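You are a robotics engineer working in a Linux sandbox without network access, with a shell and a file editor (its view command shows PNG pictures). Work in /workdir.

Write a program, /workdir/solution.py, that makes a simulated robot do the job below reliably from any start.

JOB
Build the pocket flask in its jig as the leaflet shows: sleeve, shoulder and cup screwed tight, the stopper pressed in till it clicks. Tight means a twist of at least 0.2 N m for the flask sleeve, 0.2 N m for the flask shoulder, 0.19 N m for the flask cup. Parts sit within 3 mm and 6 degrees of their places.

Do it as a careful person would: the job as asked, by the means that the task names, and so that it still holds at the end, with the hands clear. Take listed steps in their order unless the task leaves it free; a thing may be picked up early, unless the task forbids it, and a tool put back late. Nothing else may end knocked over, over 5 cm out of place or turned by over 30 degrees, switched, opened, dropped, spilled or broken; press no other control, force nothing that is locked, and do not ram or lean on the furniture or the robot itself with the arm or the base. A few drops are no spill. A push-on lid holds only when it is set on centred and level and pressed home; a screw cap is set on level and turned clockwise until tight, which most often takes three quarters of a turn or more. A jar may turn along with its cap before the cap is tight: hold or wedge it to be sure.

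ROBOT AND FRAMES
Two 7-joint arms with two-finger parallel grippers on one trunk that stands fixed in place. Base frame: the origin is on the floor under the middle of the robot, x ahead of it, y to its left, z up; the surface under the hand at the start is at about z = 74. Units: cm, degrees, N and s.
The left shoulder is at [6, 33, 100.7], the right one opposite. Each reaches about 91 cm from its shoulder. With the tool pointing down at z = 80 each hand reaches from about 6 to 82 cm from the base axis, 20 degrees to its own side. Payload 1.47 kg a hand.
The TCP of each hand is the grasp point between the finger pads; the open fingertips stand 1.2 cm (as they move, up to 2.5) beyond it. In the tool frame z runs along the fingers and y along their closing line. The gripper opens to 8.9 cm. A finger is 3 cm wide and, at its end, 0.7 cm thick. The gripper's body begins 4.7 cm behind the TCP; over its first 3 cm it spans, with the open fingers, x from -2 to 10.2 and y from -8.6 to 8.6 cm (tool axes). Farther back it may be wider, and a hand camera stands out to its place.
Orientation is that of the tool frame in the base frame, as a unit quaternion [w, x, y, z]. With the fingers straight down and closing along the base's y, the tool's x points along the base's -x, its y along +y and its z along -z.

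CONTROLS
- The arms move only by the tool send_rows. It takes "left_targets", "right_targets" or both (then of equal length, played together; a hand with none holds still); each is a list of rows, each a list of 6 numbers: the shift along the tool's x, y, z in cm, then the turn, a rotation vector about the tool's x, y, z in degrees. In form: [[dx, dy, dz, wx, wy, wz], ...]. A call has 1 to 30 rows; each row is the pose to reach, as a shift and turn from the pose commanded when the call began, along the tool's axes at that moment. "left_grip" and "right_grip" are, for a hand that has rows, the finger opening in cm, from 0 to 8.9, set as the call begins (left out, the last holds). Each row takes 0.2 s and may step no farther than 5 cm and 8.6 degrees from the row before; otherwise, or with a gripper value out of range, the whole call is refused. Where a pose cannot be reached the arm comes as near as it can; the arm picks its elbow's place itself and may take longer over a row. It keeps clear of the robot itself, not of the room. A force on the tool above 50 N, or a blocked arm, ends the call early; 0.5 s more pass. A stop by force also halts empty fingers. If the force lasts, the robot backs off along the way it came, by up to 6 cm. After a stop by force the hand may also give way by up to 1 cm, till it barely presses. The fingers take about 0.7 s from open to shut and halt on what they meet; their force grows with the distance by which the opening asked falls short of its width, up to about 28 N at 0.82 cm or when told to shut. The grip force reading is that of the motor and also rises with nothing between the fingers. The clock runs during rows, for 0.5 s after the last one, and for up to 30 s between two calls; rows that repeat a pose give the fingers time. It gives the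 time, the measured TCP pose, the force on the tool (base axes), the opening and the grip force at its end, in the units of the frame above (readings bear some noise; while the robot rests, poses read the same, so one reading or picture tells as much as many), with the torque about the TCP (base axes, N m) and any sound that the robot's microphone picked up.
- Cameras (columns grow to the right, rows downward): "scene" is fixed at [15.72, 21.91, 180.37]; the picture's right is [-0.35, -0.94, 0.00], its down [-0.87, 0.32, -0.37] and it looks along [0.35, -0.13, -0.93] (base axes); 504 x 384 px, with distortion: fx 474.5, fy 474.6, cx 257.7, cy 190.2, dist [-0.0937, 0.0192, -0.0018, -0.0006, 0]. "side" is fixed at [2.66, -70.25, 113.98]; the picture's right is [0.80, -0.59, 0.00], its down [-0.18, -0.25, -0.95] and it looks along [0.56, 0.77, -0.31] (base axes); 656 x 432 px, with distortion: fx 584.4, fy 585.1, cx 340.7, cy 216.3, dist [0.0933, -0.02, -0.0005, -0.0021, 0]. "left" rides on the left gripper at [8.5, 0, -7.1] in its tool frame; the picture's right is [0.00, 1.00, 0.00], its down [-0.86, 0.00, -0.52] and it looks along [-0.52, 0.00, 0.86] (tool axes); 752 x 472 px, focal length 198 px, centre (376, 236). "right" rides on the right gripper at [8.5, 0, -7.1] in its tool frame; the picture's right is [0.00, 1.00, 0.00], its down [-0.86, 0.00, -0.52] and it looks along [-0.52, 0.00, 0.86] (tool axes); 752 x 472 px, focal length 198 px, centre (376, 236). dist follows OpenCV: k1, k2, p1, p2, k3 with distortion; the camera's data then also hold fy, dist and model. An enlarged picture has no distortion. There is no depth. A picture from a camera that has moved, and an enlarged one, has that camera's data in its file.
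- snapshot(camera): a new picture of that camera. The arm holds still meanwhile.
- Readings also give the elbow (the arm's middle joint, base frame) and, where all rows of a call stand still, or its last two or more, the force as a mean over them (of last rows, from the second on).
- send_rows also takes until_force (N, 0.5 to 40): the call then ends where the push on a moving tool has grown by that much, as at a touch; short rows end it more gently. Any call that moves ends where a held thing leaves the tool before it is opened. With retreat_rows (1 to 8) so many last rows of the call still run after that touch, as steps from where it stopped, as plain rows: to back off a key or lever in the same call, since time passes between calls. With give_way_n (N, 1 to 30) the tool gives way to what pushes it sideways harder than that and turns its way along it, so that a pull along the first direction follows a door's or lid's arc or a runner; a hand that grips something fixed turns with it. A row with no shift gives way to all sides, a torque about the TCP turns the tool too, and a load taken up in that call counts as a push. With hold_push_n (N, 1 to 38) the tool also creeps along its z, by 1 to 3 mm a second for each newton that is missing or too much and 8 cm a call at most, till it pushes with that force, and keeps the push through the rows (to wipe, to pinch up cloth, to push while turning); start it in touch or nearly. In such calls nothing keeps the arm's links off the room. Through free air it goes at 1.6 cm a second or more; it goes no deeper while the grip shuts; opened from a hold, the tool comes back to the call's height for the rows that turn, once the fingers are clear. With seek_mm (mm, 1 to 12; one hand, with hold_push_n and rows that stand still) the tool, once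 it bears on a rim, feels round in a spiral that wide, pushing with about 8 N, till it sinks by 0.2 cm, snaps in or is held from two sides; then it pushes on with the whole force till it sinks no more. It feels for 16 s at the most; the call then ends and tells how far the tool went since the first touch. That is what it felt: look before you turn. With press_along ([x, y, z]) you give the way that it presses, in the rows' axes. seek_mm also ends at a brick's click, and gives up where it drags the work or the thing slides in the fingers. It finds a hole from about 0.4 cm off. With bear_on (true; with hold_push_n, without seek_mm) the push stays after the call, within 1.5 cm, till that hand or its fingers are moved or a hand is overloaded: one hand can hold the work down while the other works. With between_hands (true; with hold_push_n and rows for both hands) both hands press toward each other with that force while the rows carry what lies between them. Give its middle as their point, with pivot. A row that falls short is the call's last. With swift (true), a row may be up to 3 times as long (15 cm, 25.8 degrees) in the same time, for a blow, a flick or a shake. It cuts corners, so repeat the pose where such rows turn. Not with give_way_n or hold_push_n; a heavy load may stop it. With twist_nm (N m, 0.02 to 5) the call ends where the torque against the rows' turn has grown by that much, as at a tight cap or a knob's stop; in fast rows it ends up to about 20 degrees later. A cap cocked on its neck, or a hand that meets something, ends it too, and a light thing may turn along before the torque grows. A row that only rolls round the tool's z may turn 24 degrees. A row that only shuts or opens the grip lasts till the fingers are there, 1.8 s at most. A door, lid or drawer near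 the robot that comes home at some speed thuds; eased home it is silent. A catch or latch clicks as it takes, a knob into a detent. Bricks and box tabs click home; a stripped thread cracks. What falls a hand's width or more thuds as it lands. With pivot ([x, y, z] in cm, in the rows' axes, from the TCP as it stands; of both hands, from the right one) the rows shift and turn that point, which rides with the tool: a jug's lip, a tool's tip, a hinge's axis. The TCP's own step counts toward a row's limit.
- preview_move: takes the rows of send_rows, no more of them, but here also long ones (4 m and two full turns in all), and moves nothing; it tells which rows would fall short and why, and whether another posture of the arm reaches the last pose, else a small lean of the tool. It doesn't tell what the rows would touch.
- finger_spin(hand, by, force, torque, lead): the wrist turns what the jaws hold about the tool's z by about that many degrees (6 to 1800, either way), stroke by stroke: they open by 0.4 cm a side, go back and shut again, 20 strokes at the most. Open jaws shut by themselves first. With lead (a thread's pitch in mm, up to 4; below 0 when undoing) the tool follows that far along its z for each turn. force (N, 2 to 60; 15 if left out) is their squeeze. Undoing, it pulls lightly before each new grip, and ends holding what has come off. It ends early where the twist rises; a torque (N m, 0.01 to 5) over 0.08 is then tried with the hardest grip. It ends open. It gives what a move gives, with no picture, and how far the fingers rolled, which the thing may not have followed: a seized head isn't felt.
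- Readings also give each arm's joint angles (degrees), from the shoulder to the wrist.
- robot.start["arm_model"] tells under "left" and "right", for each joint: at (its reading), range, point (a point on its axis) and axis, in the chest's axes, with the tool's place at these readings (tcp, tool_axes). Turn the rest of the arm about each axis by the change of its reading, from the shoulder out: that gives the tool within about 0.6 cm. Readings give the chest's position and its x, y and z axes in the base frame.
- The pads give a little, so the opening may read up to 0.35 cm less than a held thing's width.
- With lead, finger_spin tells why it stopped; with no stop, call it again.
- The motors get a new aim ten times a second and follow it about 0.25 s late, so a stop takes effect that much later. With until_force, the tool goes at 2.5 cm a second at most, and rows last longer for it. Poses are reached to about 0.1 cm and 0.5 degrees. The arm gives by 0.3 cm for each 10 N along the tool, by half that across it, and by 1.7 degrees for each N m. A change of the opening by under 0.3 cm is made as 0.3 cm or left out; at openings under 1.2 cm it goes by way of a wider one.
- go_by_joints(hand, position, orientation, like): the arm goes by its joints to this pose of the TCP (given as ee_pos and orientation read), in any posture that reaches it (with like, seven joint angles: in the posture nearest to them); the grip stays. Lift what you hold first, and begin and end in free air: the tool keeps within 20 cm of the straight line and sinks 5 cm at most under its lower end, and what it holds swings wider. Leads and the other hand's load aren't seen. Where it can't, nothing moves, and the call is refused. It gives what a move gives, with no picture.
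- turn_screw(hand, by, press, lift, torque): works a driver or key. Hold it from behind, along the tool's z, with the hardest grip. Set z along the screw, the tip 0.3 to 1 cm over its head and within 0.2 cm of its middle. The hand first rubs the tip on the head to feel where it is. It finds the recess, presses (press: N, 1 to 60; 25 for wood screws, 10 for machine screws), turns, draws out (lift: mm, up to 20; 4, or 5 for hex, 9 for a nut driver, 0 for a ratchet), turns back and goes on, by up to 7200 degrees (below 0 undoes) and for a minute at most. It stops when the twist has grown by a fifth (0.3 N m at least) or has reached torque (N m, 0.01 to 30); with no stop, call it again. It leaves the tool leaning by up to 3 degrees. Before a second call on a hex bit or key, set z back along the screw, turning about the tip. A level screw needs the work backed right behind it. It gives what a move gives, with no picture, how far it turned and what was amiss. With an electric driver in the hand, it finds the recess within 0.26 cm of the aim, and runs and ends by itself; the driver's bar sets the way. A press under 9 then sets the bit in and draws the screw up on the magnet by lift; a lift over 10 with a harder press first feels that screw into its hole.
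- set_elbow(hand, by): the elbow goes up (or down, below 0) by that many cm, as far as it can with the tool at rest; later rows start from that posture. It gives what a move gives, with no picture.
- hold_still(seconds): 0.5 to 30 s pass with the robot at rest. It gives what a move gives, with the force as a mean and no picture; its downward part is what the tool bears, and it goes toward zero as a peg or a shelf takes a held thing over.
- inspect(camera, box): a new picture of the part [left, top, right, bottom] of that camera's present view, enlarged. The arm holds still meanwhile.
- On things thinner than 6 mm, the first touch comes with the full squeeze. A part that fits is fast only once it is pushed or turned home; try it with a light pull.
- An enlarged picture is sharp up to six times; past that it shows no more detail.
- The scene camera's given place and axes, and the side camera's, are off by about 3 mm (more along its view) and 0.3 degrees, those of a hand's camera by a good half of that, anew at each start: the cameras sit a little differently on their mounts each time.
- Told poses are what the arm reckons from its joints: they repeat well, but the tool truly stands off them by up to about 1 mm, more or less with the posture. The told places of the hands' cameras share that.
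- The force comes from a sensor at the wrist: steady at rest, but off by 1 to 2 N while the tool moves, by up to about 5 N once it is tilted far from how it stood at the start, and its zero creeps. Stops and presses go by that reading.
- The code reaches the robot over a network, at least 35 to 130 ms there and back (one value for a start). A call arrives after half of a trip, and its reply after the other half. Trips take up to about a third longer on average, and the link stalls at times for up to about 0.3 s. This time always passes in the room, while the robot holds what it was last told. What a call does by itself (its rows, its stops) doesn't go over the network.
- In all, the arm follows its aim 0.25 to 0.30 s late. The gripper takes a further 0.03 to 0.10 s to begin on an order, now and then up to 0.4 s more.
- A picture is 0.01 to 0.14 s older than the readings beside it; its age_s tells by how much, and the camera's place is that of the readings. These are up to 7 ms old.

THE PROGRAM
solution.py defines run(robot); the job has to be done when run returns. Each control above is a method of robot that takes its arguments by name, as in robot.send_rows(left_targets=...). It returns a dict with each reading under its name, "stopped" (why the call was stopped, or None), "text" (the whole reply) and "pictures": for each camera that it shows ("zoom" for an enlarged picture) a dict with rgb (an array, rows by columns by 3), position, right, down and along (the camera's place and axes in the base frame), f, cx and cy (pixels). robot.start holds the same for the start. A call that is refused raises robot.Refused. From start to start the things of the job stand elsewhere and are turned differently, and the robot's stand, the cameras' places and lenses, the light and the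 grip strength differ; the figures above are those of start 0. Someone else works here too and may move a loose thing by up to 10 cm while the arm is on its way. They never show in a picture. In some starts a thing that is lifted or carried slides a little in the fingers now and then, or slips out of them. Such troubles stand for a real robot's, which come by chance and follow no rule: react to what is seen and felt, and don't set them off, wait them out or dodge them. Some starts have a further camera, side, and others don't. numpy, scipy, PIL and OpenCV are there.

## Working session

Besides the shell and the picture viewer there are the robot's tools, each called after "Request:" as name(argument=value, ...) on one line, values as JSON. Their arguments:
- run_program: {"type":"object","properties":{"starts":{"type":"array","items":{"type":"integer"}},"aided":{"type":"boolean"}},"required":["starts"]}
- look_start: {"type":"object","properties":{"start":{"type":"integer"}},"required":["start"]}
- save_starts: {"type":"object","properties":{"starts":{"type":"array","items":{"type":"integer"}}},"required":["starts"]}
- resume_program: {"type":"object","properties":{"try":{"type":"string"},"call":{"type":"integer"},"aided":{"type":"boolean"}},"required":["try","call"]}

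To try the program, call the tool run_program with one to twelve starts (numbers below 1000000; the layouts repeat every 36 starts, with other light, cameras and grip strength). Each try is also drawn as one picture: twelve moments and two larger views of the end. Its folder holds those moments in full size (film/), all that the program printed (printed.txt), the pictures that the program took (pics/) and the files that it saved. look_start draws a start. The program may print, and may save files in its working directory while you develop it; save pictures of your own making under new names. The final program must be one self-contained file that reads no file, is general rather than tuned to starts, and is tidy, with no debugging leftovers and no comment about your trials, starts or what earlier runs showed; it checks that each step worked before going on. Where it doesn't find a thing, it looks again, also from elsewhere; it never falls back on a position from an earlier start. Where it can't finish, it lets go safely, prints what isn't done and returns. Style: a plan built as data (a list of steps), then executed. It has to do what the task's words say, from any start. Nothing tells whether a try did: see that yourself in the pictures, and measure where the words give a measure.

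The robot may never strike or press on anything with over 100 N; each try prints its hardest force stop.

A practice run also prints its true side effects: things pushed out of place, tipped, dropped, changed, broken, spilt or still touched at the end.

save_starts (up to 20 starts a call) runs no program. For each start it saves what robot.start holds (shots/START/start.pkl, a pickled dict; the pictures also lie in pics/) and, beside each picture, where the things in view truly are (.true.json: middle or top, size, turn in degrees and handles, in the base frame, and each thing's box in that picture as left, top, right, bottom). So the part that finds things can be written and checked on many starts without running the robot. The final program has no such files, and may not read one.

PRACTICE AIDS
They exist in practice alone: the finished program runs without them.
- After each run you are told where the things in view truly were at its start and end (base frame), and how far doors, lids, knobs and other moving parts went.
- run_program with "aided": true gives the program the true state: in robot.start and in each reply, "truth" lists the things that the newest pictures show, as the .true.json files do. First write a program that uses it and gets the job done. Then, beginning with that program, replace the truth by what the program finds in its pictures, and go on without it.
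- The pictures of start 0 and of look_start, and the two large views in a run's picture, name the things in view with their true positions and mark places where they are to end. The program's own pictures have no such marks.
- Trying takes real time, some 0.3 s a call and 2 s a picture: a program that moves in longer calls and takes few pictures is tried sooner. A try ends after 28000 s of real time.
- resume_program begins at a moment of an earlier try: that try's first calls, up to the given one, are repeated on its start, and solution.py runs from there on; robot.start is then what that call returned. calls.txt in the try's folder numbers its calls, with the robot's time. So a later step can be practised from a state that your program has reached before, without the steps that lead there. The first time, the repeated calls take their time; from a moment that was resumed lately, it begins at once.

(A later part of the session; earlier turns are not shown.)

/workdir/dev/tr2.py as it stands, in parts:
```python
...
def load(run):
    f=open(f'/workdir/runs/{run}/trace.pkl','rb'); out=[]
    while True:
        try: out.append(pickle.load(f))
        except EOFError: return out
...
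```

View /workdir/shots/30/pics/000_scene.png

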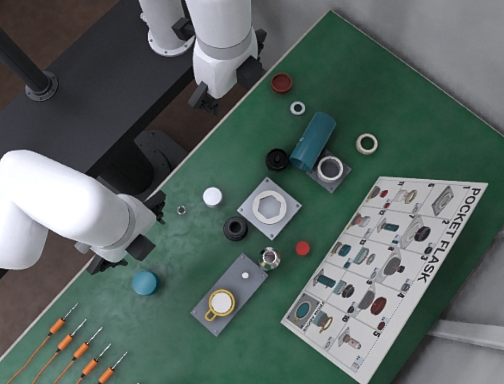

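Request:
run_program(starts=[137,141,131,109,120,110,138,119], aided=true)

```text
start 137: the program ran to its end; ended at 1519 s after 625 calls; force stops 0; side effects: none; picture: runs/023_start137/film.png
truly, at the start (base frame, cm): flask foot middle [60.3, -10.6, 75.6], turned 114.0 degrees; foot spring middle [81.0, -18.2, 74.8], turned -55.0 degrees; liner cushion middle [53.2, 34.4, 75.1], turned -39.0 degrees; slim glass liner middle [58.3, 14.9, 76.3], turned 95.0 degrees; spacer ring middle [66.8, 24.3, 74.6], turned -35.0 degrees; neck seal middle [59.8, 8.9, 74.4], turned -163.0 degrees; carrying ring middle [72.5, -25.6, 76.3], turned -90.0 degrees; inner beaker middle [76.5, -9.2, 75.3], turned -118.0 degrees; flask sleeve middle [48.1, 20.5, 77.0], turned 152.0 degrees; flask shoulder middle [57.9, 1.5, 76.0], turned 112.0 degrees; flask stopper middle [54.6, -31.1, 75.3], turned 30.0 degrees; flask cup middle [46.2, -11.5, 76.0], turned -86.0 degrees; temperature probe middle [55.7, -51.4, 74.7], turned 0.0 degrees; temperature probe middle [63.7, -51.4, 74.7], turned 0.0 degrees; test flask middle [74.5, -55.0, 83.9], turned -90.0 degrees; temperature probe middle [47.7, -51.4, 74.7], turned 0.0 degrees
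truly, at the end (base frame, cm): flask foot middle [66.5, -1.0, 76.8], turned 88.0 degrees; foot spring middle [66.5, -1.0, 77.6], turned -63.0 degrees; liner cushion middle [66.5, -1.0, 79.1], turned -42.0 degrees; slim glass liner middle [66.5, -1.0, 85.1], turned -26.0 degrees; spacer ring middle [66.5, -1.0, 89.3], turned -28.0 degrees; neck seal middle [66.6, -1.0, 91.2], turned -153.0 degrees; carrying ring middle [66.5, -2.1, 92.1], turned -89.0 degrees; inner beaker middle [76.5, -9.2, 75.3], turned -118.0 degrees; flask sleeve middle [66.5, -1.0, 84.1], turned -42.0 degrees; flask shoulder middle [66.5, -1.0, 92.0], turned -72.0 degrees; flask stopper middle [59.6, -13.9, 75.5], turned 29.0 degrees; flask cup middle [46.2, -11.5, 76.0], turned -86.0 degrees; temperature probe middle [47.7, -51.4, 74.7], turned 0.0 degrees; temperature probe middle [51.7, -52.6, 74.7], turned 0.0 degrees; temperature probe middle [55.7, -51.4, 74.7], turned 0.0 degrees; temperature probe middle [59.7, -52.6, 74.7], turned 0.0 degrees
flask foot: row 1 steps farther than a row can; nothing moved
flask foot: row 1 steps farther than a row can; nothing moved
flask foot: row 1 steps farther than a row can; nothing moved
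flask foot: row 1 steps farther than a row can; nothing moved
flask foot: done
foot spring: done
liner cushion: done
glass liner: stopped in row 5 (left hand): the held thing left the tool; the commanded pose is now the measured one
glass liner: done
spacer ring: done
flask sleeve: done
neck seal: done
flask shoulder: done
carrying ring: done
flask stopper: stopped in row 13 (right hand): the held thing left the tool; the commanded pose is now the measured one
flask stopper: the flask stopper is not where it was seen
flask stopper: the flask stopper is not where it was seen
flask stopper: the flask stopper is not where it was seen
flask stopper: the flask stopper does not show
flask stopper: the flask stopper does not show
flask stopper: the flask stopper does not show
flask stopper: the flask stopper does not show
Not done: flask stopper, inner beaker, flask cup

start 141: the program ran to its end; ended at 1037 s after 386 calls; force stops 0; side effects: none; picture: runs/023_start141/film.png
truly, at the start (base frame, cm): flask foot middle [49.1, 2.3, 75.6], turned 137.0 degrees; foot spring middle [60.1, -21.7, 74.8], turned 169.0 degrees; liner cushion middle [53.0, 13.6, 75.1], turned -149.0 degrees; slim glass liner middle [73.1, 5.6, 76.8], turned -146.0 degrees; spacer ring middle [73.5, 27.1, 74.6], turned 141.0 degrees; neck seal middle [76.4, 6.0, 74.4], turned 124.0 degrees; carrying ring middle [72.5, -25.6, 76.3], turned -90.0 degrees; inner beaker middle [71.0, -10.3, 75.3], turned 52.0 degrees; flask sleeve middle [61.1, 30.1, 76.9], turned 44.0 degrees; flask shoulder middle [61.9, -15.4, 76.0], turned -109.0 degrees; flask stopper middle [57.0, -35.1, 75.3], turned 84.0 degrees; flask cup middle [47.6, -23.2, 76.0], turned -112.0 degrees
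truly, at the end (base frame, cm): flask foot middle [66.5, -1.0, 76.8], turned 148.0 degrees; foot spring middle [66.5, -1.1, 77.6], turned 167.0 degrees; liner cushion middle [66.5, -1.0, 79.1], turned -156.0 degrees; slim glass liner middle [66.6, -1.1, 85.1], turned -162.0 degrees; spacer ring middle [66.5, -1.0, 89.3], turned 138.0 degrees; carrying ring middle [66.5, -2.0, 92.1], turned -89.0 degrees; inner beaker middle [66.5, -1.0, 94.7], turned 41.0 degrees; flask sleeve middle [66.5, -1.0, 84.1], turned 87.0 degrees; flask shoulder middle [66.5, -1.0, 92.0], turned 68.0 degrees; flask stopper middle [66.5, -1.0, 94.1], turned 62.0 degrees; flask cup middle [66.5, -1.0, 94.5], turned -13.0 degrees; temperature probe middle [47.7, -51.4, 74.7], turned 0.0 degrees; temperature probe middle [51.7, -52.6, 74.7], turned 0.0 degrees; temperature probe middle [55.7, -51.4, 74.7], turned 0.0 degrees; temperature probe middle [59.7, -52.6, 74.7], turned 0.0 degrees; temperature probe middle [63.7, -51.4, 74.7], turned 0.0 degrees
flask foot: the flask sleeve is not where it was seen
flask foot: done
foot spring: done
liner cushion: done
glass liner: done
spacer ring: done
flask sleeve: done
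neck seal: it sits askew
neck seal: done
flask shoulder: done
carrying ring: done
flask stopper: done
inner beaker: done
flask cup: done
The flask is built.

start 131: the program ran to its end; ended at 421 s after 148 calls; force stops 0; side effects: none; picture: runs/023_start131/film.png
truly, at the start (base frame, cm): flask foot middle [59.0, 20.7, 75.6], turned 136.0 degrees; foot spring middle [52.3, -24.4, 74.8], turned 152.0 degrees; liner cushion middle [72.3, 8.8, 75.1], turned -71.0 degrees; slim glass liner middle [73.0, -9.1, 80.2], turned 21.0 degrees; spacer ring middle [55.1, 2.3, 74.6], turned 91.0 degrees; neck seal middle [73.9, -2.7, 74.4], turned -61.0 degrees; carrying ring middle [72.5, -25.6, 76.3], turned -90.0 degrees; inner beaker middle [58.0, -9.7, 75.3], turned 71.0 degrees; flask sleeve middle [72.8, 31.5, 76.9], turned 83.0 degrees; flask shoulder middle [58.0, -39.7, 76.0], turned 158.0 degrees; flask stopper middle [66.0, -11.0, 75.3], turned 6.0 degrees; flask cup middle [86.6, -27.4, 76.0], turned 47.0 degrees; temperature probe middle [47.7, -51.4, 74.7], turned 0.0 degrees; temperature probe middle [55.7, -51.4, 74.7], turned 0.0 degrees; temperature probe middle [51.7, -52.6, 74.7], turned 0.0 degrees; temperature probe middle [59.7, -52.6, 74.7], turned 0.0 degrees
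truly, at the end (base frame, cm): flask foot middle [66.5, -1.1, 76.8], turned 150.0 degrees; foot spring middle [66.5, -1.1, 77.6], turned 146.0 degrees; liner cushion middle [66.3, 5.5, 75.9], turned 160.0 degrees; slim glass liner middle [73.0, -9.1, 80.2], turned 21.0 degrees; spacer ring middle [55.1, 2.3, 74.6], turned 91.0 degrees; neck seal middle [73.9, -2.7, 74.4], turned -61.0 degrees; carrying ring middle [72.5, -25.6, 76.3], turned -90.0 degrees; inner beaker middle [58.0, -9.7, 75.3], turned 71.0 degrees; flask sleeve middle [72.8, 31.5, 76.9], turned 83.0 degrees; flask shoulder middle [58.0, -39.7, 76.0], turned 158.0 degrees; flask stopper middle [66.0, -11.0, 75.3], turned 6.0 degrees; flask cup middle [86.6, -27.4, 76.0], turned 47.0 degrees; temperature probe middle [47.7, -51.4, 74.7], turned 0.0 degrees; temperature probe middle [51.7, -52.6, 74.7], turned 0.0 degrees; temperature probe middle [55.7, -51.4, 74.7], turned 0.0 degrees; temperature probe middle [59.7, -52.6, 74.7], turned 0.0 degrees
flask foot: done
foot spring: done
liner cushion: stopped in row 7 (left hand): the held thing left the tool; the commanded pose is now the measured one
liner cushion: the fingers do not hold it as meant
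liner cushion: the fingers do not hold it as meant
liner cushion: the fingers do not hold it as meant
liner cushion: the fingers do not hold it as meant
liner cushion: the fingers do not hold it as meant
liner cushion: the fingers do not hold it as meant
liner cushion: the fingers do not hold it as meant
Not done: liner cushion, glass liner, spacer ring, flask sleeve, neck seal, flask shoulder, carrying ring, flask stopper, inner beaker, flask cup

start 109: the program ran to its end; ended at 1106 s after 384 calls; force stops 0; side effects: none; picture: runs/023_start109/film.png
truly, at the start (base frame, cm): flask foot middle [49.6, -11.4, 75.6], turned -8.0 degrees; foot spring middle [56.1, -28.3, 74.8], turned 163.0 degrees; liner cushion middle [51.7, 20.1, 75.1], turned -35.0 degrees; slim glass liner middle [61.1, 24.2, 80.2], turned -171.0 degrees; spacer ring middle [51.7, 42.7, 74.6], turned 50.0 degrees; neck seal middle [64.7, -3.4, 74.4], turned 57.0 degrees; carrying ring middle [72.5, -20.6, 76.3], turned -90.0 degrees; inner beaker middle [48.1, -28.0, 75.3], turned -140.0 degrees; flask sleeve middle [53.5, 5.2, 76.9], turned -175.0 degrees; flask shoulder middle [75.2, -1.2, 76.0], turned 68.0 degrees; flask stopper middle [77.6, 12.7, 75.3], turned 115.0 degrees; flask cup middle [64.9, -11.9, 76.0], turned 9.0 degrees; temperature probe middle [47.7, -46.4, 74.7], turned 0.0 degrees; temperature probe middle [51.7, -47.6, 74.7], turned 0.0 degrees; temperature probe middle [55.7, -46.4, 74.7], turned 0.0 degrees
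truly, at the end (base frame, cm): flask foot middle [66.5, 4.0, 76.8], turned -32.0 degrees; foot spring middle [66.5, 4.0, 77.6], turned 167.0 degrees; liner cushion middle [66.5, 4.0, 79.1], turned -39.0 degrees; slim glass liner middle [66.4, 4.0, 85.1], turned -172.0 degrees; spacer ring middle [66.4, 4.0, 89.3], turned 53.0 degrees; neck seal middle [66.4, 4.0, 91.2], turned 43.0 degrees; carrying ring middle [66.4, 3.0, 92.1], turned -92.0 degrees; inner beaker middle [66.4, 4.1, 94.7], turned 176.0 degrees; flask sleeve middle [66.5, 4.0, 84.1], turned 128.0 degrees; flask shoulder middle [66.5, 4.0, 92.0], turned -111.0 degrees; flask stopper middle [66.5, 4.0, 94.1], turned 105.0 degrees; flask cup middle [66.5, 4.0, 94.5], turned 178.0 degrees; temperature probe middle [47.7, -46.4, 74.7], turned 0.0 degrees; temperature probe middle [51.7, -47.6, 74.7], turned 0.0 degrees; temperature probe middle [55.7, -46.4, 74.7], turned 0.0 degrees; temperature probe middle [59.7, -47.6, 74.7], turned 0.0 degrees
flask foot: done
foot spring: done
liner cushion: done
glass liner: done
spacer ring: done
flask sleeve: done
neck seal: it sits askew
neck seal: done
flask shoulder: stopped in row 5 (right hand): the held thing left the tool; the commanded pose is now the measured one
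flask shoulder: done
carrying ring: done
flask stopper: done
inner beaker: done
flask cup: done
The flask is built.

start 120: the program ran to its end; ended at 843 s after 293 calls; force stops 0; side effects: none; picture: runs/023_start120/film.png
truly, at the start (base frame, cm): flask foot middle [49.3, 24.8, 75.6], turned 177.0 degrees; foot spring middle [65.2, -2.7, 74.8], turned 47.0 degrees; liner cushion middle [35.1, 33.9, 75.1], turned 112.0 degrees; slim glass liner middle [47.2, -10.0, 80.2], turned -26.0 degrees; spacer ring middle [45.7, 13.3, 74.6], turned 99.0 degrees; neck seal middle [43.8, 6.2, 74.4], turned -174.0 degrees; carrying ring middle [57.5, -20.6, 76.3], turned -90.0 degrees; inner beaker middle [34.4, 1.5, 75.3], turned -16.0 degrees; flask sleeve middle [48.1, 40.7, 76.9], turned 50.0 degrees; flask shoulder middle [34.7, 17.8, 76.0], turned 77.0 degrees; flask stopper middle [43.3, -17.3, 75.3], turned 60.0 degrees; flask cup middle [41.6, -32.2, 76.0], turned 158.0 degrees; test flask middle [59.5, -50.0, 83.9], turned -90.0 degrees
truly, at the end (base frame, cm): flask foot middle [51.5, 4.0, 76.8], turned 148.0 degrees; foot spring middle [51.6, 4.0, 77.6], turned 56.0 degrees; liner cushion middle [51.6, 4.0, 79.1], turned 107.0 degrees; slim glass liner middle [51.6, 4.0, 85.1], turned -27.0 degrees; spacer ring middle [51.6, 4.0, 89.3], turned 99.0 degrees; neck seal middle [51.6, 3.9, 91.2], turned -178.0 degrees; carrying ring middle [51.3, 3.0, 92.1], turned -102.0 degrees; inner beaker middle [51.5, 4.0, 94.7], turned -20.0 degrees; flask sleeve middle [51.5, 4.0, 84.1], turned 101.0 degrees; flask shoulder middle [51.5, 4.0, 92.0], turned -105.0 degrees; flask stopper middle [51.5, 4.0, 94.1], turned 57.0 degrees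; flask cup middle [51.5, 4.0, 94.5], turned -21.0 degrees; test flask middle [59.5, -50.0, 83.9], turned -90.0 degrees; temperature probe middle [48.7, -46.4, 74.7], turned 0.0 degrees; temperature probe middle [40.7, -46.4, 74.7], turned 0.0 degrees; temperature probe middle [44.7, -47.6, 74.7], turned 0.0 degrees
flask foot: done
foot spring: done
liner cushion: done
glass liner: done
spacer ring: done
flask sleeve: done
neck seal: done
flask shoulder: done
carrying ring: done
flask stopper: done
inner beaker: done
flask cup: done
The flask is built.

start 110: the program ran to its end; ended at 999 s after 400 calls; force stops 0; side effects: none; picture: runs/023_start110/film.png
truly, at the start (base frame, cm): flask foot middle [53.6, 4.6, 75.6], turned -120.0 degrees; foot spring middle [85.6, -33.7, 74.8], turned -165.0 degrees; liner cushion middle [52.4, 15.1, 75.1], turned 102.0 degrees; slim glass liner middle [50.5, -11.6, 80.2], turned 141.0 degrees; spacer ring middle [69.3, 3.8, 74.6], turned -99.0 degrees; neck seal middle [49.6, -16.6, 74.4], turned -168.0 degrees; carrying ring middle [72.5, -30.5, 76.3], turned -90.0 degrees; inner beaker middle [57.9, -18.6, 75.3], turned -9.0 degrees; flask sleeve middle [76.8, 21.1, 76.9], turned -33.0 degrees; flask shoulder middle [70.7, -15.0, 76.0], turned 35.0 degrees; flask stopper middle [51.9, -25.9, 75.3], turned -29.0 degrees; flask cup middle [62.8, -27.6, 76.0], turned 11.0 degrees; temperature probe middle [55.7, -56.4, 74.7], turned 0.0 degrees; temperature probe middle [63.7, -56.4, 74.7], turned 0.0 degrees; test flask middle [74.5, -60.0, 83.9], turned -90.0 degrees; temperature probe middle [59.7, -57.6, 74.7], turned 0.0 degrees
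truly, at the end (base frame, cm): flask foot middle [66.5, -6.0, 76.8], turned -91.0 degrees; foot spring middle [66.4, -6.0, 77.6], turned 176.0 degrees; liner cushion middle [66.4, -6.0, 79.1], turned 102.0 degrees; slim glass liner middle [66.5, -6.0, 85.1], turned 142.0 degrees; spacer ring middle [66.5, -6.0, 89.3], turned -83.0 degrees; neck seal middle [66.5, -6.1, 91.2], turned -163.0 degrees; carrying ring middle [66.5, -7.0, 92.1], turned -90.0 degrees; inner beaker middle [66.4, -5.9, 94.7], turned -8.0 degrees; flask sleeve middle [66.5, -6.0, 84.1], turned 88.0 degrees; flask shoulder middle [66.5, -6.0, 92.0], turned -145.0 degrees; flask stopper middle [66.5, -6.0, 94.1], turned -29.0 degrees; flask cup middle [66.5, -6.0, 94.5], turned -170.0 degrees; temperature probe middle [47.7, -56.4, 74.7], turned 0.0 degrees; temperature probe middle [51.7, -57.6, 74.7], turned 0.0 degrees; temperature probe middle [55.7, -56.4, 74.7], turned 0.0 degrees; temperature probe middle [59.7, -57.6, 74.7], turned 0.0 degrees
flask foot: row 1 steps farther than a row can; nothing moved
flask foot: row 1 steps farther than a row can; nothing moved
flask foot: row 1 steps farther than a row can; nothing moved
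flask foot: row 1 steps farther than a row can; nothing moved
flask foot: row 1 steps farther than a row can; nothing moved
flask foot: done
foot spring: done
liner cushion: done
glass liner: done
spacer ring: done
flask sleeve: done
neck seal: it sits askew
neck seal: done
flask shoulder: done
carrying ring: done
flask stopper: done
inner beaker: done
flask cup: done
The flask is built.

start 138: the program ran to its end; ended at 885 s after 321 calls; force stops 0; side effects: none; picture: runs/023_start138/film.png
truly, at the start (base frame, cm): flask foot middle [50.4, 24.1, 75.6], turned -127.0 degrees; foot spring middle [41.2, 0.1, 74.8], turned 86.0 degrees; liner cushion middle [38.0, 40.7, 75.1], turned 87.0 degrees; slim glass liner middle [64.4, 4.3, 80.2], turned 32.0 degrees; spacer ring middle [64.4, 42.2, 74.6], turned -25.0 degrees; neck seal middle [45.3, 38.4, 74.4], turned -142.0 degrees; carrying ring middle [62.5, -10.6, 76.3], turned -90.0 degrees; inner beaker middle [44.7, 7.2, 75.3], turned 133.0 degrees; flask sleeve middle [54.1, 33.0, 76.9], turned -169.0 degrees; flask shoulder middle [53.8, 5.1, 76.0], turned 48.0 degrees; flask stopper middle [68.4, 11.5, 75.3], turned -81.0 degrees; flask cup middle [46.8, -17.5, 76.0], turned 16.0 degrees; temperature probe middle [45.7, -36.4, 74.7], turned 0.0 degrees; temperature probe middle [37.7, -36.4, 74.7], turned 0.0 degrees; temperature probe middle [41.7, -37.6, 74.7], turned 0.0 degrees; test flask middle [64.5, -40.0, 83.9], turned -90.0 degrees
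truly, at the end (base frame, cm): flask foot middle [56.5, 14.0, 76.8], turned -152.0 degrees; foot spring middle [56.4, 14.0, 77.6], turned 78.0 degrees; liner cushion middle [56.5, 14.0, 79.1], turned 79.0 degrees; slim glass liner middle [56.5, 14.1, 85.1], turned 32.0 degrees; spacer ring middle [56.5, 14.1, 89.3], turned -35.0 degrees; neck seal middle [56.4, 14.1, 91.2], turned -141.0 degrees; carrying ring middle [56.5, 12.9, 92.1], turned -92.0 degrees; inner beaker middle [56.5, 14.0, 94.7], turned 132.0 degrees; flask sleeve middle [56.5, 14.0, 84.1], turned 111.0 degrees; flask shoulder middle [56.5, 14.0, 92.0], turned -134.0 degrees; flask stopper middle [56.5, 14.0, 94.1], turned -83.0 degrees; flask cup middle [56.5, 14.0, 94.5], turned 125.0 degrees; test flask middle [64.5, -40.0, 83.9], turned -90.0 degrees; temperature probe middle [45.7, -36.4, 74.7], turned 0.0 degrees; temperature probe middle [49.7, -37.6, 74.7], turned 0.0 degrees; temperature probe middle [41.7, -37.6, 74.7], turned 0.0 degrees
flask foot: done
foot spring: done
liner cushion: done
glass liner: done
spacer ring: done
flask sleeve: done
neck seal: it sits askew
neck seal: done
flask shoulder: done
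carrying ring: done
flask stopper: done
inner beaker: done
flask cup: done
The flask is built.

start 119: the program ran to its end; ended at 1381 s after 494 calls; force stops 0; side effects: none; picture: runs/023_start119/film.png
truly, at the start (base frame, cm): flask foot middle [52.4, -4.6, 75.6], turned -175.0 degrees; foot spring middle [65.5, 7.6, 74.8], turned -127.0 degrees; liner cushion middle [41.0, 23.2, 75.1], turned 21.0 degrees; slim glass liner middle [64.5, -10.5, 80.2], turned -30.0 degrees; spacer ring middle [39.8, 5.2, 74.6], turned -85.0 degrees; neck seal middle [33.8, 15.2, 74.4], turned 128.0 degrees; carrying ring middle [57.5, -20.6, 76.3], turned -90.0 degrees; inner beaker middle [31.3, -17.7, 75.3], turned 36.0 degrees; flask sleeve middle [46.9, 34.5, 76.9], turned -36.0 degrees; flask shoulder middle [38.8, -9.0, 76.0], turned -80.0 degrees; flask stopper middle [58.6, -27.9, 75.3], turned -83.0 degrees; flask cup middle [40.7, -22.8, 76.0], turned 160.0 degrees; temperature probe middle [40.7, -46.4, 74.7], turned 0.0 degrees; test flask middle [59.5, -50.0, 83.9], turned -90.0 degrees; temperature probe middle [32.7, -46.4, 74.7], turned 0.0 degrees; temperature probe middle [48.7, -46.4, 74.7], turned 0.0 degrees
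truly, at the end (base frame, cm): flask foot middle [51.5, 4.0, 76.8], turned -91.0 degrees; foot spring middle [51.5, 4.0, 77.6], turned -126.0 degrees; liner cushion middle [51.4, 4.0, 79.1], turned 19.0 degrees; slim glass liner middle [51.4, 4.1, 85.1], turned -35.0 degrees; spacer ring middle [51.5, 4.0, 89.3], turned -80.0 degrees; neck seal middle [51.4, 4.1, 91.2], turned 118.0 degrees; carrying ring middle [51.5, 3.0, 92.1], turned -92.0 degrees; inner beaker middle [51.5, 3.9, 94.7], turned 34.0 degrees; flask sleeve middle [51.5, 4.0, 84.1], turned 79.0 degrees; flask shoulder middle [51.5, 4.0, 92.0], turned 100.0 degrees; flask stopper middle [51.5, 4.0, 94.1], turned -85.0 degrees; flask cup middle [51.5, 4.0, 94.5], turned -18.0 degrees; test flask middle [59.5, -50.0, 83.9], turned -90.0 degrees; temperature probe middle [48.7, -46.4, 74.7], turned 0.0 degrees; temperature probe middle [40.7, -46.4, 74.7], turned 0.0 degrees; temperature probe middle [44.7, -47.6, 74.7], turned 0.0 degrees
flask foot: stopped in row 5 (right hand): the held thing left the tool; the commanded pose is now the measured one
flask foot: it does not show between the fingers
flask foot: done
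foot spring: done
liner cushion: done
glass liner: done
spacer ring: done
flask sleeve: done
neck seal: it does not show between the fingers
neck seal: it does not show on the jig
neck seal: done
flask shoulder: done
carrying ring: done
flask stopper: done
inner beaker: done
flask cup: done
The flask is built.
```

```bash
cd /workdir/runs && for s in 137 141 131 109 120 110 138 119; do echo == $s; grep "TRUTH after carrying\|TROUBLE" 023_start$s/log.txt | cut -c1-200; done; echo; grep -n -A60 "way carrying" 023_start120/log.txt | cut -c1-220
```

```text
== 137
 [43 74s] TROUBLE flask foot row 1 steps farther than a row can; nothing moved
 [46 77s] TROUBLE flask foot row 1 steps farther than a row can; nothing moved
 [49 80s] TROUBLE flask foot row 1 steps farther than a row can; nothing moved
 [52 86s] TROUBLE flask foot row 1 steps farther than a row can; nothing moved
 [165 362s] TROUBLE glass liner stopped in row 5 (left hand): the held thing left the tool; the commanded pose is now the measured one
 [340 866s] TRUTH after carrying ring [66.5, -2.1, 92.1] -89.0 tilt 0 [91.8, 92.4]
 [348 891s] TROUBLE flask stopper stopped in row 13 (right hand): the held thing left the tool; the commanded pose is now the measured one
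 [392 997s] TROUBLE flask stopper the flask stopper is not where it was seen
 [428 1074s] TROUBLE flask stopper the flask stopper is not where it was seen
 [465 1152s] TROUBLE flask stopper the flask stopper is not where it was seen
 [498 1213s] TROUBLE flask stopper the flask stopper does not show
 [538 1311s] TROUBLE flask stopper the flask stopper does not show
 [580 1412s] TROUBLE flask stopper the flask stopper does not show
 [619 1507s] TROUBLE flask stopper the flask stopper does not show
== 141
 [40 103s] TROUBLE flask foot the flask sleeve is not where it was seen
 [263 686s] TROUBLE neck seal it sits askew
 [329 873s] TRUTH after carrying ring [66.5, -2.0, 92.1] -88.0 tilt 0 [91.8, 92.4]
== 131
 [98 266s] TROUBLE liner cushion stopped in row 7 (left hand): the held thing left the tool; the commanded pose is now the measured one
 [108 303s] TROUBLE liner cushion the fingers do not hold it as meant
 [114 317s] TROUBLE liner cushion the fingers do not hold it as meant
 [120 331s] TROUBLE liner cushion the fingers do not hold it as meant
 [127 355s] TROUBLE liner cushion the fingers do not hold it as meant
 [134 380s] TROUBLE liner cushion the fingers do not hold it as meant
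 [141 400s] TROUBLE liner cushion the fingers do not hold it as meant
 [147 416s] TROUBLE liner cushion the fingers do not hold it as meant
== 109
 [207 583s] TROUBLE neck seal it sits askew
 [242 668s] TROUBLE flask shoulder stopped in row 5 (right hand): the held thing left the tool; the commanded pose is now the measured one
 [324 920s] TRUTH after carrying ring [66.5, 2.9, 92.1] -90.0 tilt 0 [91.8, 92.4]
== 120
 [241 682s] TRUTH after carrying ring [51.4, 2.9, 92.1] -98.0 tilt 0 [91.8, 92.4]
== 110
 [43 72s] TROUBLE flask foot row 1 steps farther than a row can; nothing moved
 [46 76s] TROUBLE flask foot row 1 steps farther than a row can; nothing moved
 [49 80s] TROUBLE flask foot row 1 steps farther than a row can; nothing moved
 [52 83s] TROUBLE flask foot row 1 steps farther than a row can; nothing moved
 [55 86s] TROUBLE flask foot row 1 steps farther than a row can; nothing moved
 [284 690s] TROUBLE neck seal it sits askew
 [343 840s] TRUTH after carrying ring [66.5, -7.0, 92.1] -90.0 tilt 0 [91.8, 92.4]
== 138
 [194 524s] TROUBLE neck seal it sits askew
 [261 707s] TRUTH after carrying ring [56.4, 12.9, 92.1] -90.0 tilt 0 [91.8, 92.4]
== 119
 [63 182s] TROUBLE flask foot stopped in row 5 (right hand): the held thing left the tool; the commanded pose is now the measured one
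 [130 379s] TROUBLE flask foot it does not show between the fingers
 [317 887s] TROUBLE neck seal it does not show between the fingers
 [358 993s] TROUBLE neck seal it does not show on the jig
 [442 1220s] TRUTH after carrying ring [51.5, 3.0, 92.1] -91.0 tilt 0 [91.8, 92.4]

92: [215 612s] way carrying ring right [ 0.587  0.    90.    90.   ] [51.536  3.944 91.9  ]
93-    fit k043_219_carrying_ring_sight_loose moved [ 0.012 -0.029  0.   ] tilt 0.0 yaw -91.0 match 0.91
94- [222 638s] grip 5.8 23.8 [-0.05 -0.12  0.11]
95-    fit k044_225_carrying_ring_sight_held moved [ 0.008 -0.044  0.025] tilt 0.0 yaw -91.4 match 0.89
96-    fit k045_226_flask_shoulder_sight_mark moved [-0.011 -0.018  0.   ] tilt 0.0 yaw 0.0 match 0.88
97- [228 648s] put [ 0.058  0.123 19.255] [-0.6 -0.2  0.4]
98- [229 651s] firm [ 0.031  0.097 18.845] [-0.6 -0.1  0.3]
99- [231 669s] seek [-0.013  0.143 18.815] [-0.2 -0.5  0.6] None
100-    fit k046_234_carrying_ring_sight_held moved [0.01  0.011 0.007] tilt 0.0 yaw -91.4 match 0.25
101-    fit k047_234_carrying_ring_sight_held moved [-0.025 -0.347  0.32 ] tilt 2.9 yaw -90.9 match 0.72
102-    fit k048_235_flask_shoulder_sight_mark moved [0.009 0.018 0.   ] tilt 0.0 yaw 0.0 match 0.93
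103- [237 679s] put [ 0.007  0.054 17.863] [-0.9 -0.2 -0.2]
104-    fit k049_240_carrying_ring_sight_on_jig moved [-0.007 -0.016  0.014] tilt 0.2 yaw -90.8 match 0.66
105- [240 682s] check [ 0.044  0.083 -0.136] 0.2 0.66
106- [241 682s] TRUTH after carrying ring [51.4, 2.9, 92.1] -98.0 tilt 0 [91.8, 92.4]
107- [241 682s] way flask stopper right [  0.793   0.    130.    130.   ] [51.536  3.944 92.9  ]
108-    fit k050_244_flask_stopper_sight_loose moved [ 0.054 -0.013  0.   ] tilt 0.0 yaw 0.0 match 0.93
109- [247 703s] grip 3.2 22.9 [-0.61 -0.23  0.01]
110-    fit k051_250_flask_stopper_sight_held moved [-0.016  0.021 -0.048] tilt 0.0 yaw -0.6 match 0.96
111-    fit k052_251_flask_shoulder_sight_mark moved [ 0.005 -0.011  0.   ] tilt 0.0 yaw 0.0 match 0.91
112- [253 714s] put [ 0.037  0.05  18.922] [-1.  -0.2  0. ]
113- [255 717s] press 24 [ 0.222  0.29  18.802] [-1.1 -0.4  0.6] snap
114-    fit k053_258_flask_stopper_sight_on_jig moved [-0.023  0.003 -0.025] tilt 0.2 yaw -0.0 match 0.91
115- [258 721s] check [ 0.027  0.007 -0.025] 0.2 0.91
116- [259 721s] TRUTH after flask stopper [51.5, 4.0, 94.1] 59.0 tilt 0 [92.8, 95.5]
117- [259 721s] way inner beaker right [  0.666   0.    130.    130.   ] [51.536  3.944 93.45 ]
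118-    fit k054_262_inner_beaker_sight_loose moved [0.015 0.028 0.   ] tilt 0.0 yaw 0.0 match 0.97
119- [265 738s] grip 4.52 26.7 [-0.57 -0.19 -0.35]
120-    fit k055_268_inner_beaker_sight_held moved [-0.004  0.01  -0.072] tilt 0.0 yaw 0.0 match 0.94
121-    fit k056_269_carrying_ring_sight_mark moved [ 0.002 -0.023  0.   ] tilt 0.0 yaw -90.0 match 0.84
122- [271 750s] put [ 0.068  0.005 19.398] [-0.8 -0.1  0.1]
123-    fit k057_274_inner_beaker_sight_on_jig moved [-0.054  0.033 -0.1  ] tilt 0.2 yaw 0.0 match 0.89
124- [274 753s] check [ 0.095 -0.013  0.05 ] 0.2 0.89
125- [275 753s] TRUTH after inner beaker [51.5, 4.1, 94.7] -16.0 tilt 0 [93.4, 96.0]
126- [275 753s] way flask cup right [  1.32   0.   130.   130.  ] [51.536  3.944 92.5  ]
127-    fit k058_278_flask_cup_sight_loose moved [-0.031 -0.038  0.   ] tilt 0.0 yaw 0.0 match 0.99
128- [281 772s] grip 5.51 25.2 [-0.57 -0.08 -0.37]
129-    fit k059_284_flask_cup_sight_held moved [-0.103  0.127 -0.108] tilt 0.0 yaw 0.0 match 0.96
130-    fit k060_285_carrying_ring_sight_mark moved [0.032 0.031 0.   ] tilt 0.0 yaw -90.0 match 0.73
131- [287 786s] put [ 0.045 -0.018 18.872] [-1.42 -1.6   2.82]
132- [288 835s] spin [-0.15   0.076 18.493] 531.0 the twist at the wrist rose to the torque asked for [-0.37 -0.36 -0.45] None
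133-    fit k061_291_flask_cup_sight_on_jig moved [-0.022  0.027 -0.041] tilt 0.1 yaw -0.0 match 0.91
134- [291 838s] check [ 0.077  0.022 -0.042] 0.1 0.91
135- [292 838s] TRUTH after flask cup [51.5, 4.0, 94.5] -21.0 tilt 0 [92.5, 96.5]
136-END
```

```bash
cd /workdir && cat dev/tr2.py; head -12 runs/023_start110/log.txt | cut -c1-250; sed -n 1,50p runs/023_start110/calls.txt | cut -c1-200
```

```text
import sys,pickle,numpy as np
np.set_printoptions(precision=2,suppress=True,linewidth=220)
def load(run):
    f=open(f'/workdir/runs/{run}/trace.pkl','rb'); out=[]
    while True:
        try: out.append(pickle.load(f))
        except EOFError: return out
if __name__=='__main__':
  T=load(sys.argv[1])
  for n,name,k,d in T[int(sys.argv[2]):int(sys.argv[3])+1]:
    side=k.get('hand') or ('left' if 'left_targets' in k else 'right' if 'right_targets' in k else None)
    if not side or side+'_ee_pos' not in d: print(n,name); continue
    o={a:b for a,b in k.items() if 'targets' not in a and a not in('hand','position','orientation','like','press_along')}
    print(n,name[:9],side[0],'%.0fs'%d['time_s'],len(k.get(side+'_targets',[])),o,np.array(d[side+'_ee_pos']),'F',np.array(d[side+'_force']),'T',np.array(d[side+'_torque']),'w',d[side+'_gripper_width'],'g',d[side+'_grip_force'],(d['stopped'] or '')[:60],d.get('heard') or '')
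 [43 72s] TROUBLE flask foot row 1 steps farther than a row can; nothing moved
 [46 76s] TROUBLE flask foot row 1 steps farther than a row can; nothing moved
 [49 80s] TROUBLE flask foot row 1 steps farther than a row can; nothing moved
 [52 83s] TROUBLE flask foot row 1 steps farther than a row can; nothing moved
 [55 86s] TROUBLE flask foot row 1 steps farther than a row can; nothing moved
SURVEY [66.6 -6. ] wall 53.8 rack -49.0 leaflet 22.0
    ring[69.4  3.6 74.6] liner[ 50.6 -11.6  80.2] beake[ 58.  -18.8  75.3] cushi[52.6 15.  75.1] cup[ 63.  -27.6  76. ] sleev[76.8 20.6 76.9][-0.8  0.6  0. ] shoul[ 70.8 -15.   76. ] foot[53.6  4.4 75.6] seal[ 49.6 -16.6  74.4] stopp[ 52.  -26.   75.
    fit k001_106_sleeves_end_sight_sleeve moved [ 0.045 -0.042 -0.098] tilt 0.1 yaw 147.0 match 0.74
 [106 202s] end 0.6 0.74 0.24
    fit k002_109_glass_liner_sight_loose moved [0.004 0.011 0.   ] tilt 0.0 yaw 0.0 match 0.76
    fit k003_113_jig_calibrate moved [ 0.025 -0.071  0.306] tilt 0.0 yaw -0.0 match 1.00
    fit k004_116_jig_calibrate moved [-0.118  0.089  0.312] tilt 0.0 yaw 0.1 match 0.96
1 1.6 s go_by_joints
2 3.3 s send_rows
3 4.5 s go_by_joints
4 7.8 s send_rows
5 14.4 s send_rows
6 18.3 s send_rows
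7 19.9 s send_rows
8 20.0 s snapshot
9 22.0 s send_rows
10 22.1 s snapshot
11 24.2 s send_rows
12 24.3 s snapshot
13 27.0 s send_rows
14 27.1 s snapshot
15 29.0 s send_rows
16 29.1 s snapshot
17 31.2 s send_rows
18 31.3 s snapshot
19 38.0 s send_rows
20 39.9 s go_by_joints
21 45.1 s send_rows
22 46.7 s go_by_joints
23 49.0 s send_rows
24 50.1 s go_by_joints
25 51.8 s send_rows
26 52.9 s go_by_joints
27 54.3 s send_rows
28 56.2 s send_rows
29 56.3 s snapshot
30 57.3 s go_by_joints
31 59.0 s send_rows
32 60.1 s go_by_joints
33 61.6 s send_rows
34 61.7 s snapshot
35 63.7 s send_rows
36 64.9 s go_by_joints
37 66.2 s send_rows
38 66.3 s snapshot
39 67.8 s go_by_joints
40 69.4 s send_rows
41 70.5 s go_by_joints
42 71.6 s send_rows
43 72.5 s go_by_joints
44 73.8 s go_by_joints
45 74.7 s send_rows
46 75.9 s go_by_joints
47 77.3 s go_by_joints
48 78.2 s send_rows
49 79.5 s go_by_joints
50 80.8 s go_by_joints
```

```bash
cd /workdir && cat > dev/j1.py <<'EOF'
import sys; sys.path.insert(0,'/workdir/dev')
from tr2 import *
T=load(sys.argv[1]); side=sys.argv[4]
for n,name,k,d in T[int(sys.argv[2]):int(sys.argv[3])+1]:
    if side+'_ee_pos' in d and (k.get('hand')==side or side+'_targets' in k or n==0):
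        print(n,name[:9],len(k.get(side+'_targets',[])),np.array(d[side+'_ee_pos']).round(1),np.array(d[side+'_joint angles']).round(0),'like',np.array(k.get('like',[])).round(0),np.array(d[side+'_elbow']).round(0),(d.get('stopped') or '')[:60])
EOF
python3 dev/j1.py 023_start110 0 70 right
```

```text
0 start 0 [ 57.4 -32.3  98.1] [ 112.  -43.  -89.  102.  -44.   82. -149.] like [] [ 18. -50. 122.] 
1 go_by_joi 0 [ 57.4 -32.3  98.1] [ 125.  -16. -118.  104.  -15.   69. -168.] like [ 130.  -13. -125.  105.  -11.   68. -171.] [ 16. -39. 128.] 
2 send_rows 5 [ 56.4 -32.3 103. ] [ 120.  -10. -114.  101.  -10.   75. -164.] like [] [ 14. -37. 129.] 
3 go_by_joi 0 [ 56.4 -32.3 103. ] [ 130.   -8. -126.  101.   -6.   74. -167.] like [ 137.   -6. -134.  101.   -5.   74. -168.] [ 14. -36. 129.] 
4 send_rows 13 [ 45.9 -33.  103. ] [ 123.   25. -132.  122.   18.   76. -106.] like [] [  4. -23. 129.] 
20 go_by_joi 0 [ 46.  -33.  103.1] [ 154.   17. -157.  122.    6.   73.  -96.] like [ 162.   16. -164.  122.    4.   73.  -94.] [  3. -30. 130.] 
21 send_rows 23 [ 42.9 -27.6 103. ] [ 119.   40. -128.  125.   31.   83.   27.] like [] [  2. -17. 125.] 
22 go_by_joi 0 [ 42.9 -27.6 103. ] [ 148.   26. -146.  127.   15.   75.   42.] like [ 156.   23. -153.  127.   11.   74.   45.] [  0. -26. 129.] 
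23 send_rows 8 [ 42. -26. 103.] [ 135.   33. -135.  127.   23.   79.   79.] like [] [ -0. -21. 127.] 
24 go_by_joi 0 [ 42.  -26.  102.9] [ 145.   29. -143.  128.   18.   76.   85.] like [ 153.   26. -149.  128.   14.   75.   88.] [ -1. -24. 128.] 
25 send_rows 5 [ 42.  -25.9 103.1] [ 141.   30. -130.  125.    4.   77.   96.] like [] [ -0. -22. 128.] 
26 go_by_joi 0 [ 42.  -26.  103.1] [ 150.   25. -137.  125.   -1.   77.  101.] like [ 159.   22. -144.  125.   -5.   77.  105.] [ -0. -25. 129.] 
27 send_rows 4 [ 42.  -25.9 103. ] [ 147.   23. -127.  123.  -12.   81.  109.] like [] [  1. -25. 129.] 
28 send_rows 3 [ 42.  -25.9 101. ] [ 146.   23. -126.  126.  -11.   78.  110.] like [] [  1. -25. 129.] 
30 go_by_joi 0 [ 42.  -25.9 101. ] [ 146.   23. -126.  126.  -11.   78.  110.] like [ 155.   19. -133.  125.  -16.   79.  114.] [  1. -25. 129.] 
31 send_rows 5 [ 48. -26. 101.] [ 138.    4. -115.  114.  -25.   81.  120.] like [] [  9. -30. 130.] 
32 go_by_joi 0 [ 48. -26. 101.] [ 143.    3. -120.  114.  -26.   81.  120.] like [ 158.    2. -135.  114.  -27.   82.  121.] [  9. -30. 130.] 
33 send_rows 4 [ 54. -26. 101.] [ 153.  -15. -125.  100.  -38.   89.  126.] like [] [ 17. -34. 128.] 
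35 send_rows 6 [ 63.1 -26.  101. ] [ 166.  -35. -130.   75.  -52.   99.  124.] like [] [ 26. -34. 123.] 
36 go_by_joi 0 [ 63.1 -25.9 101.1] [ 158.  -45. -110.   74.  -65.  108.  129.] like [ 158.  -44. -111.   74.  -65.  108.  129.] [ 28. -37. 120.] 
37 send_rows 3 [ 66.  -26.1 100.9] [ 165.  -49. -115.   64.  -69.  110.  125.] like [] [ 30. -34. 118.] 
39 go_by_joi 0 [ 66.  -26.1 101. ] [161. -62. -90.  63. -90. 123. 127.] like [162. -64. -88.  63. -93. 125. 127.] [ 32. -36. 114.] 
40 send_rows 5 [ 65.  -19.5 101. ] [168. -62. -91.  62. -90. 123. 127.] like [] [ 32. -33. 114.] 
41 go_by_joi 0 [ 65.  -19.5 101. ] [169. -65. -87.  62. -94. 126. 127.] like [169. -67. -83.  62. -98. 128. 127.] [ 33. -33. 113.] 
42 send_rows 5 [ 64.  -13.9 101. ] [176. -65. -88.  59. -94. 125. 126.] like [] [ 33. -30. 113.] 
43 go_by_joi 0 [ 64.  -13.9 101. ] [176. -65. -88.  59. -94. 125. 126.] like [ 176.  -70.  -80.   59. -103.  130.  125.] [ 33. -30. 113.] 
44 go_by_joi 0 [ 64.  -13.9 101. ] [176. -65. -88.  59. -94. 125. 126.] like [ 176.  -70.  -80.   59. -103.  130.  125.] [ 33. -30. 113.] 
45 send_rows 14 [ 63.9 -14.  101.3] [176. -63. -91.  59. -91. 124. 126.] like [] [ 32. -30. 114.] 
46 go_by_joi 0 [ 63.9 -14.  101.3] [176. -63. -91.  59. -91. 124. 126.] like [ 178.  -77.  -67.   60. -119.  137.  122.] [ 32. -30. 114.] 
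47 go_by_joi 0 [ 63.9 -14.  101.3] [176. -63. -91.  59. -91. 124. 126.] like [ 176.  -68.  -83.   59. -100.  128.  125.] [ 32. -30. 114.] 
48 send_rows 14 [ 63.9 -14.1 101.8] [176. -62. -91.  58. -91. 124. 126.] like [] [ 32. -30. 114.] 
49 go_by_joi 0 [ 63.9 -14.1 101.8] [176. -62. -91.  58. -91. 124. 126.] like [ 178.  -76.  -67.   60. -119.  138.  122.] [ 32. -30. 114.] 
50 go_by_joi 0 [ 63.9 -14.1 101.8] [176. -62. -91.  58. -91. 124. 126.] like [ 176.  -67.  -83.   59. -100.  129.  125.] [ 32. -30. 114.] 
51 send_rows 13 [ 63.8 -14.2 102.1] [176. -62. -91.  58. -91. 124. 125.] like [] [ 32. -30. 114.] 
52 go_by_joi 0 [ 63.8 -14.2 102. ] [176. -62. -91.  58. -91. 124. 125.] like [ 178.  -76.  -67.   60. -118.  138.  122.] [ 32. -30. 114.] 
53 go_by_joi 0 [ 63.8 -14.2 102. ] [176. -62. -91.  58. -91. 124. 125.] like [ 176.  -67.  -83.   59. -100.  129.  125.] [ 32. -30. 114.] 
54 send_rows 13 [ 63.7 -14.2 102.4] [176. -62. -91.  58. -91. 124. 125.] like [] [ 32. -30. 115.] 
55 go_by_joi 0 [ 63.7 -14.2 102.3] [176. -62. -91.  58. -91. 124. 125.] like [ 178.  -76.  -67.   60. -118.  138.  122.] [ 32. -30. 115.] 
56 go_by_joi 0 [ 63.7 -14.2 102.3] [176. -62. -91.  58. -91. 124. 125.] like [ 176.  -67.  -82.   58. -100.  129.  125.] [ 32. -30. 115.] 
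57 send_rows 13 [ 59.8 -18.3 103. ] [145. -71. -68.  81. -73. 113.  96.] like [] [ 31. -45. 112.] 
58 go_by_joi 0 [ 59.9 -18.2 103. ] [ 162.  -94.  -38.   81. -108.  140.   96.] like [ 165.  -96.  -33.   81. -113.  144.   94.] [ 35. -39. 103.] 
59 send_rows 5 [ 57.5 -20.8 103. ] [155. -94. -40.  88. -99. 139.  78.] like [] [ 34. -43. 103.] 
60 go_by_joi 0 [ 57.5 -20.9 103. ] [152. -92. -44.  88. -95. 136.  78.] like [ 165. -101.  -27.   89. -115.  151.   73.] [ 34. -44. 104.] 
61 send_rows 5 [ 55.3 -23.2 103. ] [147. -93. -44.  94. -90. 136.  58.] like [] [ 33. -46. 103.] 
62 go_by_joi 0 [ 55.3 -23.3 103. ] [139. -84. -54.  94. -80. 125.  57.] like [ 158. -102.  -30.   95. -105.  149.   56.] [ 31. -49. 107.] 
63 send_rows 5 [ 52.9 -25.6 103. ] [135. -87. -51. 100. -78. 128.  36.] like [] [ 29. -51. 106.] 
64 go_by_joi 0 [ 52.9 -25.6 103. ] [132. -83. -54. 100. -75. 123.  35.] like [ 152. -102.  -31.  100.  -98.  149.   37.] [ 28. -52. 107.] 
65 send_rows 5 [ 50.6 -28.1 103. ] [127. -87. -51. 106. -74. 126.  14.] like [] [ 27. -54. 106.] 
66 go_by_joi 0 [ 50.6 -28.1 103. ] [124. -83. -54. 106. -71. 122.  12.] like [ 152. -107.  -25.  105.  -97.  155.   16.] [ 26. -54. 107.] 
67 send_rows 5 [ 48.3 -30.6 103. ] [121. -87. -50. 110. -70. 125.  -9.] like [] [ 24. -56. 106.] 
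68 go_by_joi 0 [ 48.3 -30.6 103. ] [118. -82. -53. 111. -67. 121. -11.] like [ 147. -107.  -26.  109.  -90.  155.   -3.] [ 23. -56. 108.] 
69 send_rows 5 [ 46. -33. 103.] [114. -87. -49. 115. -67. 125. -32.] like [] [ 22. -58. 106.] 
```

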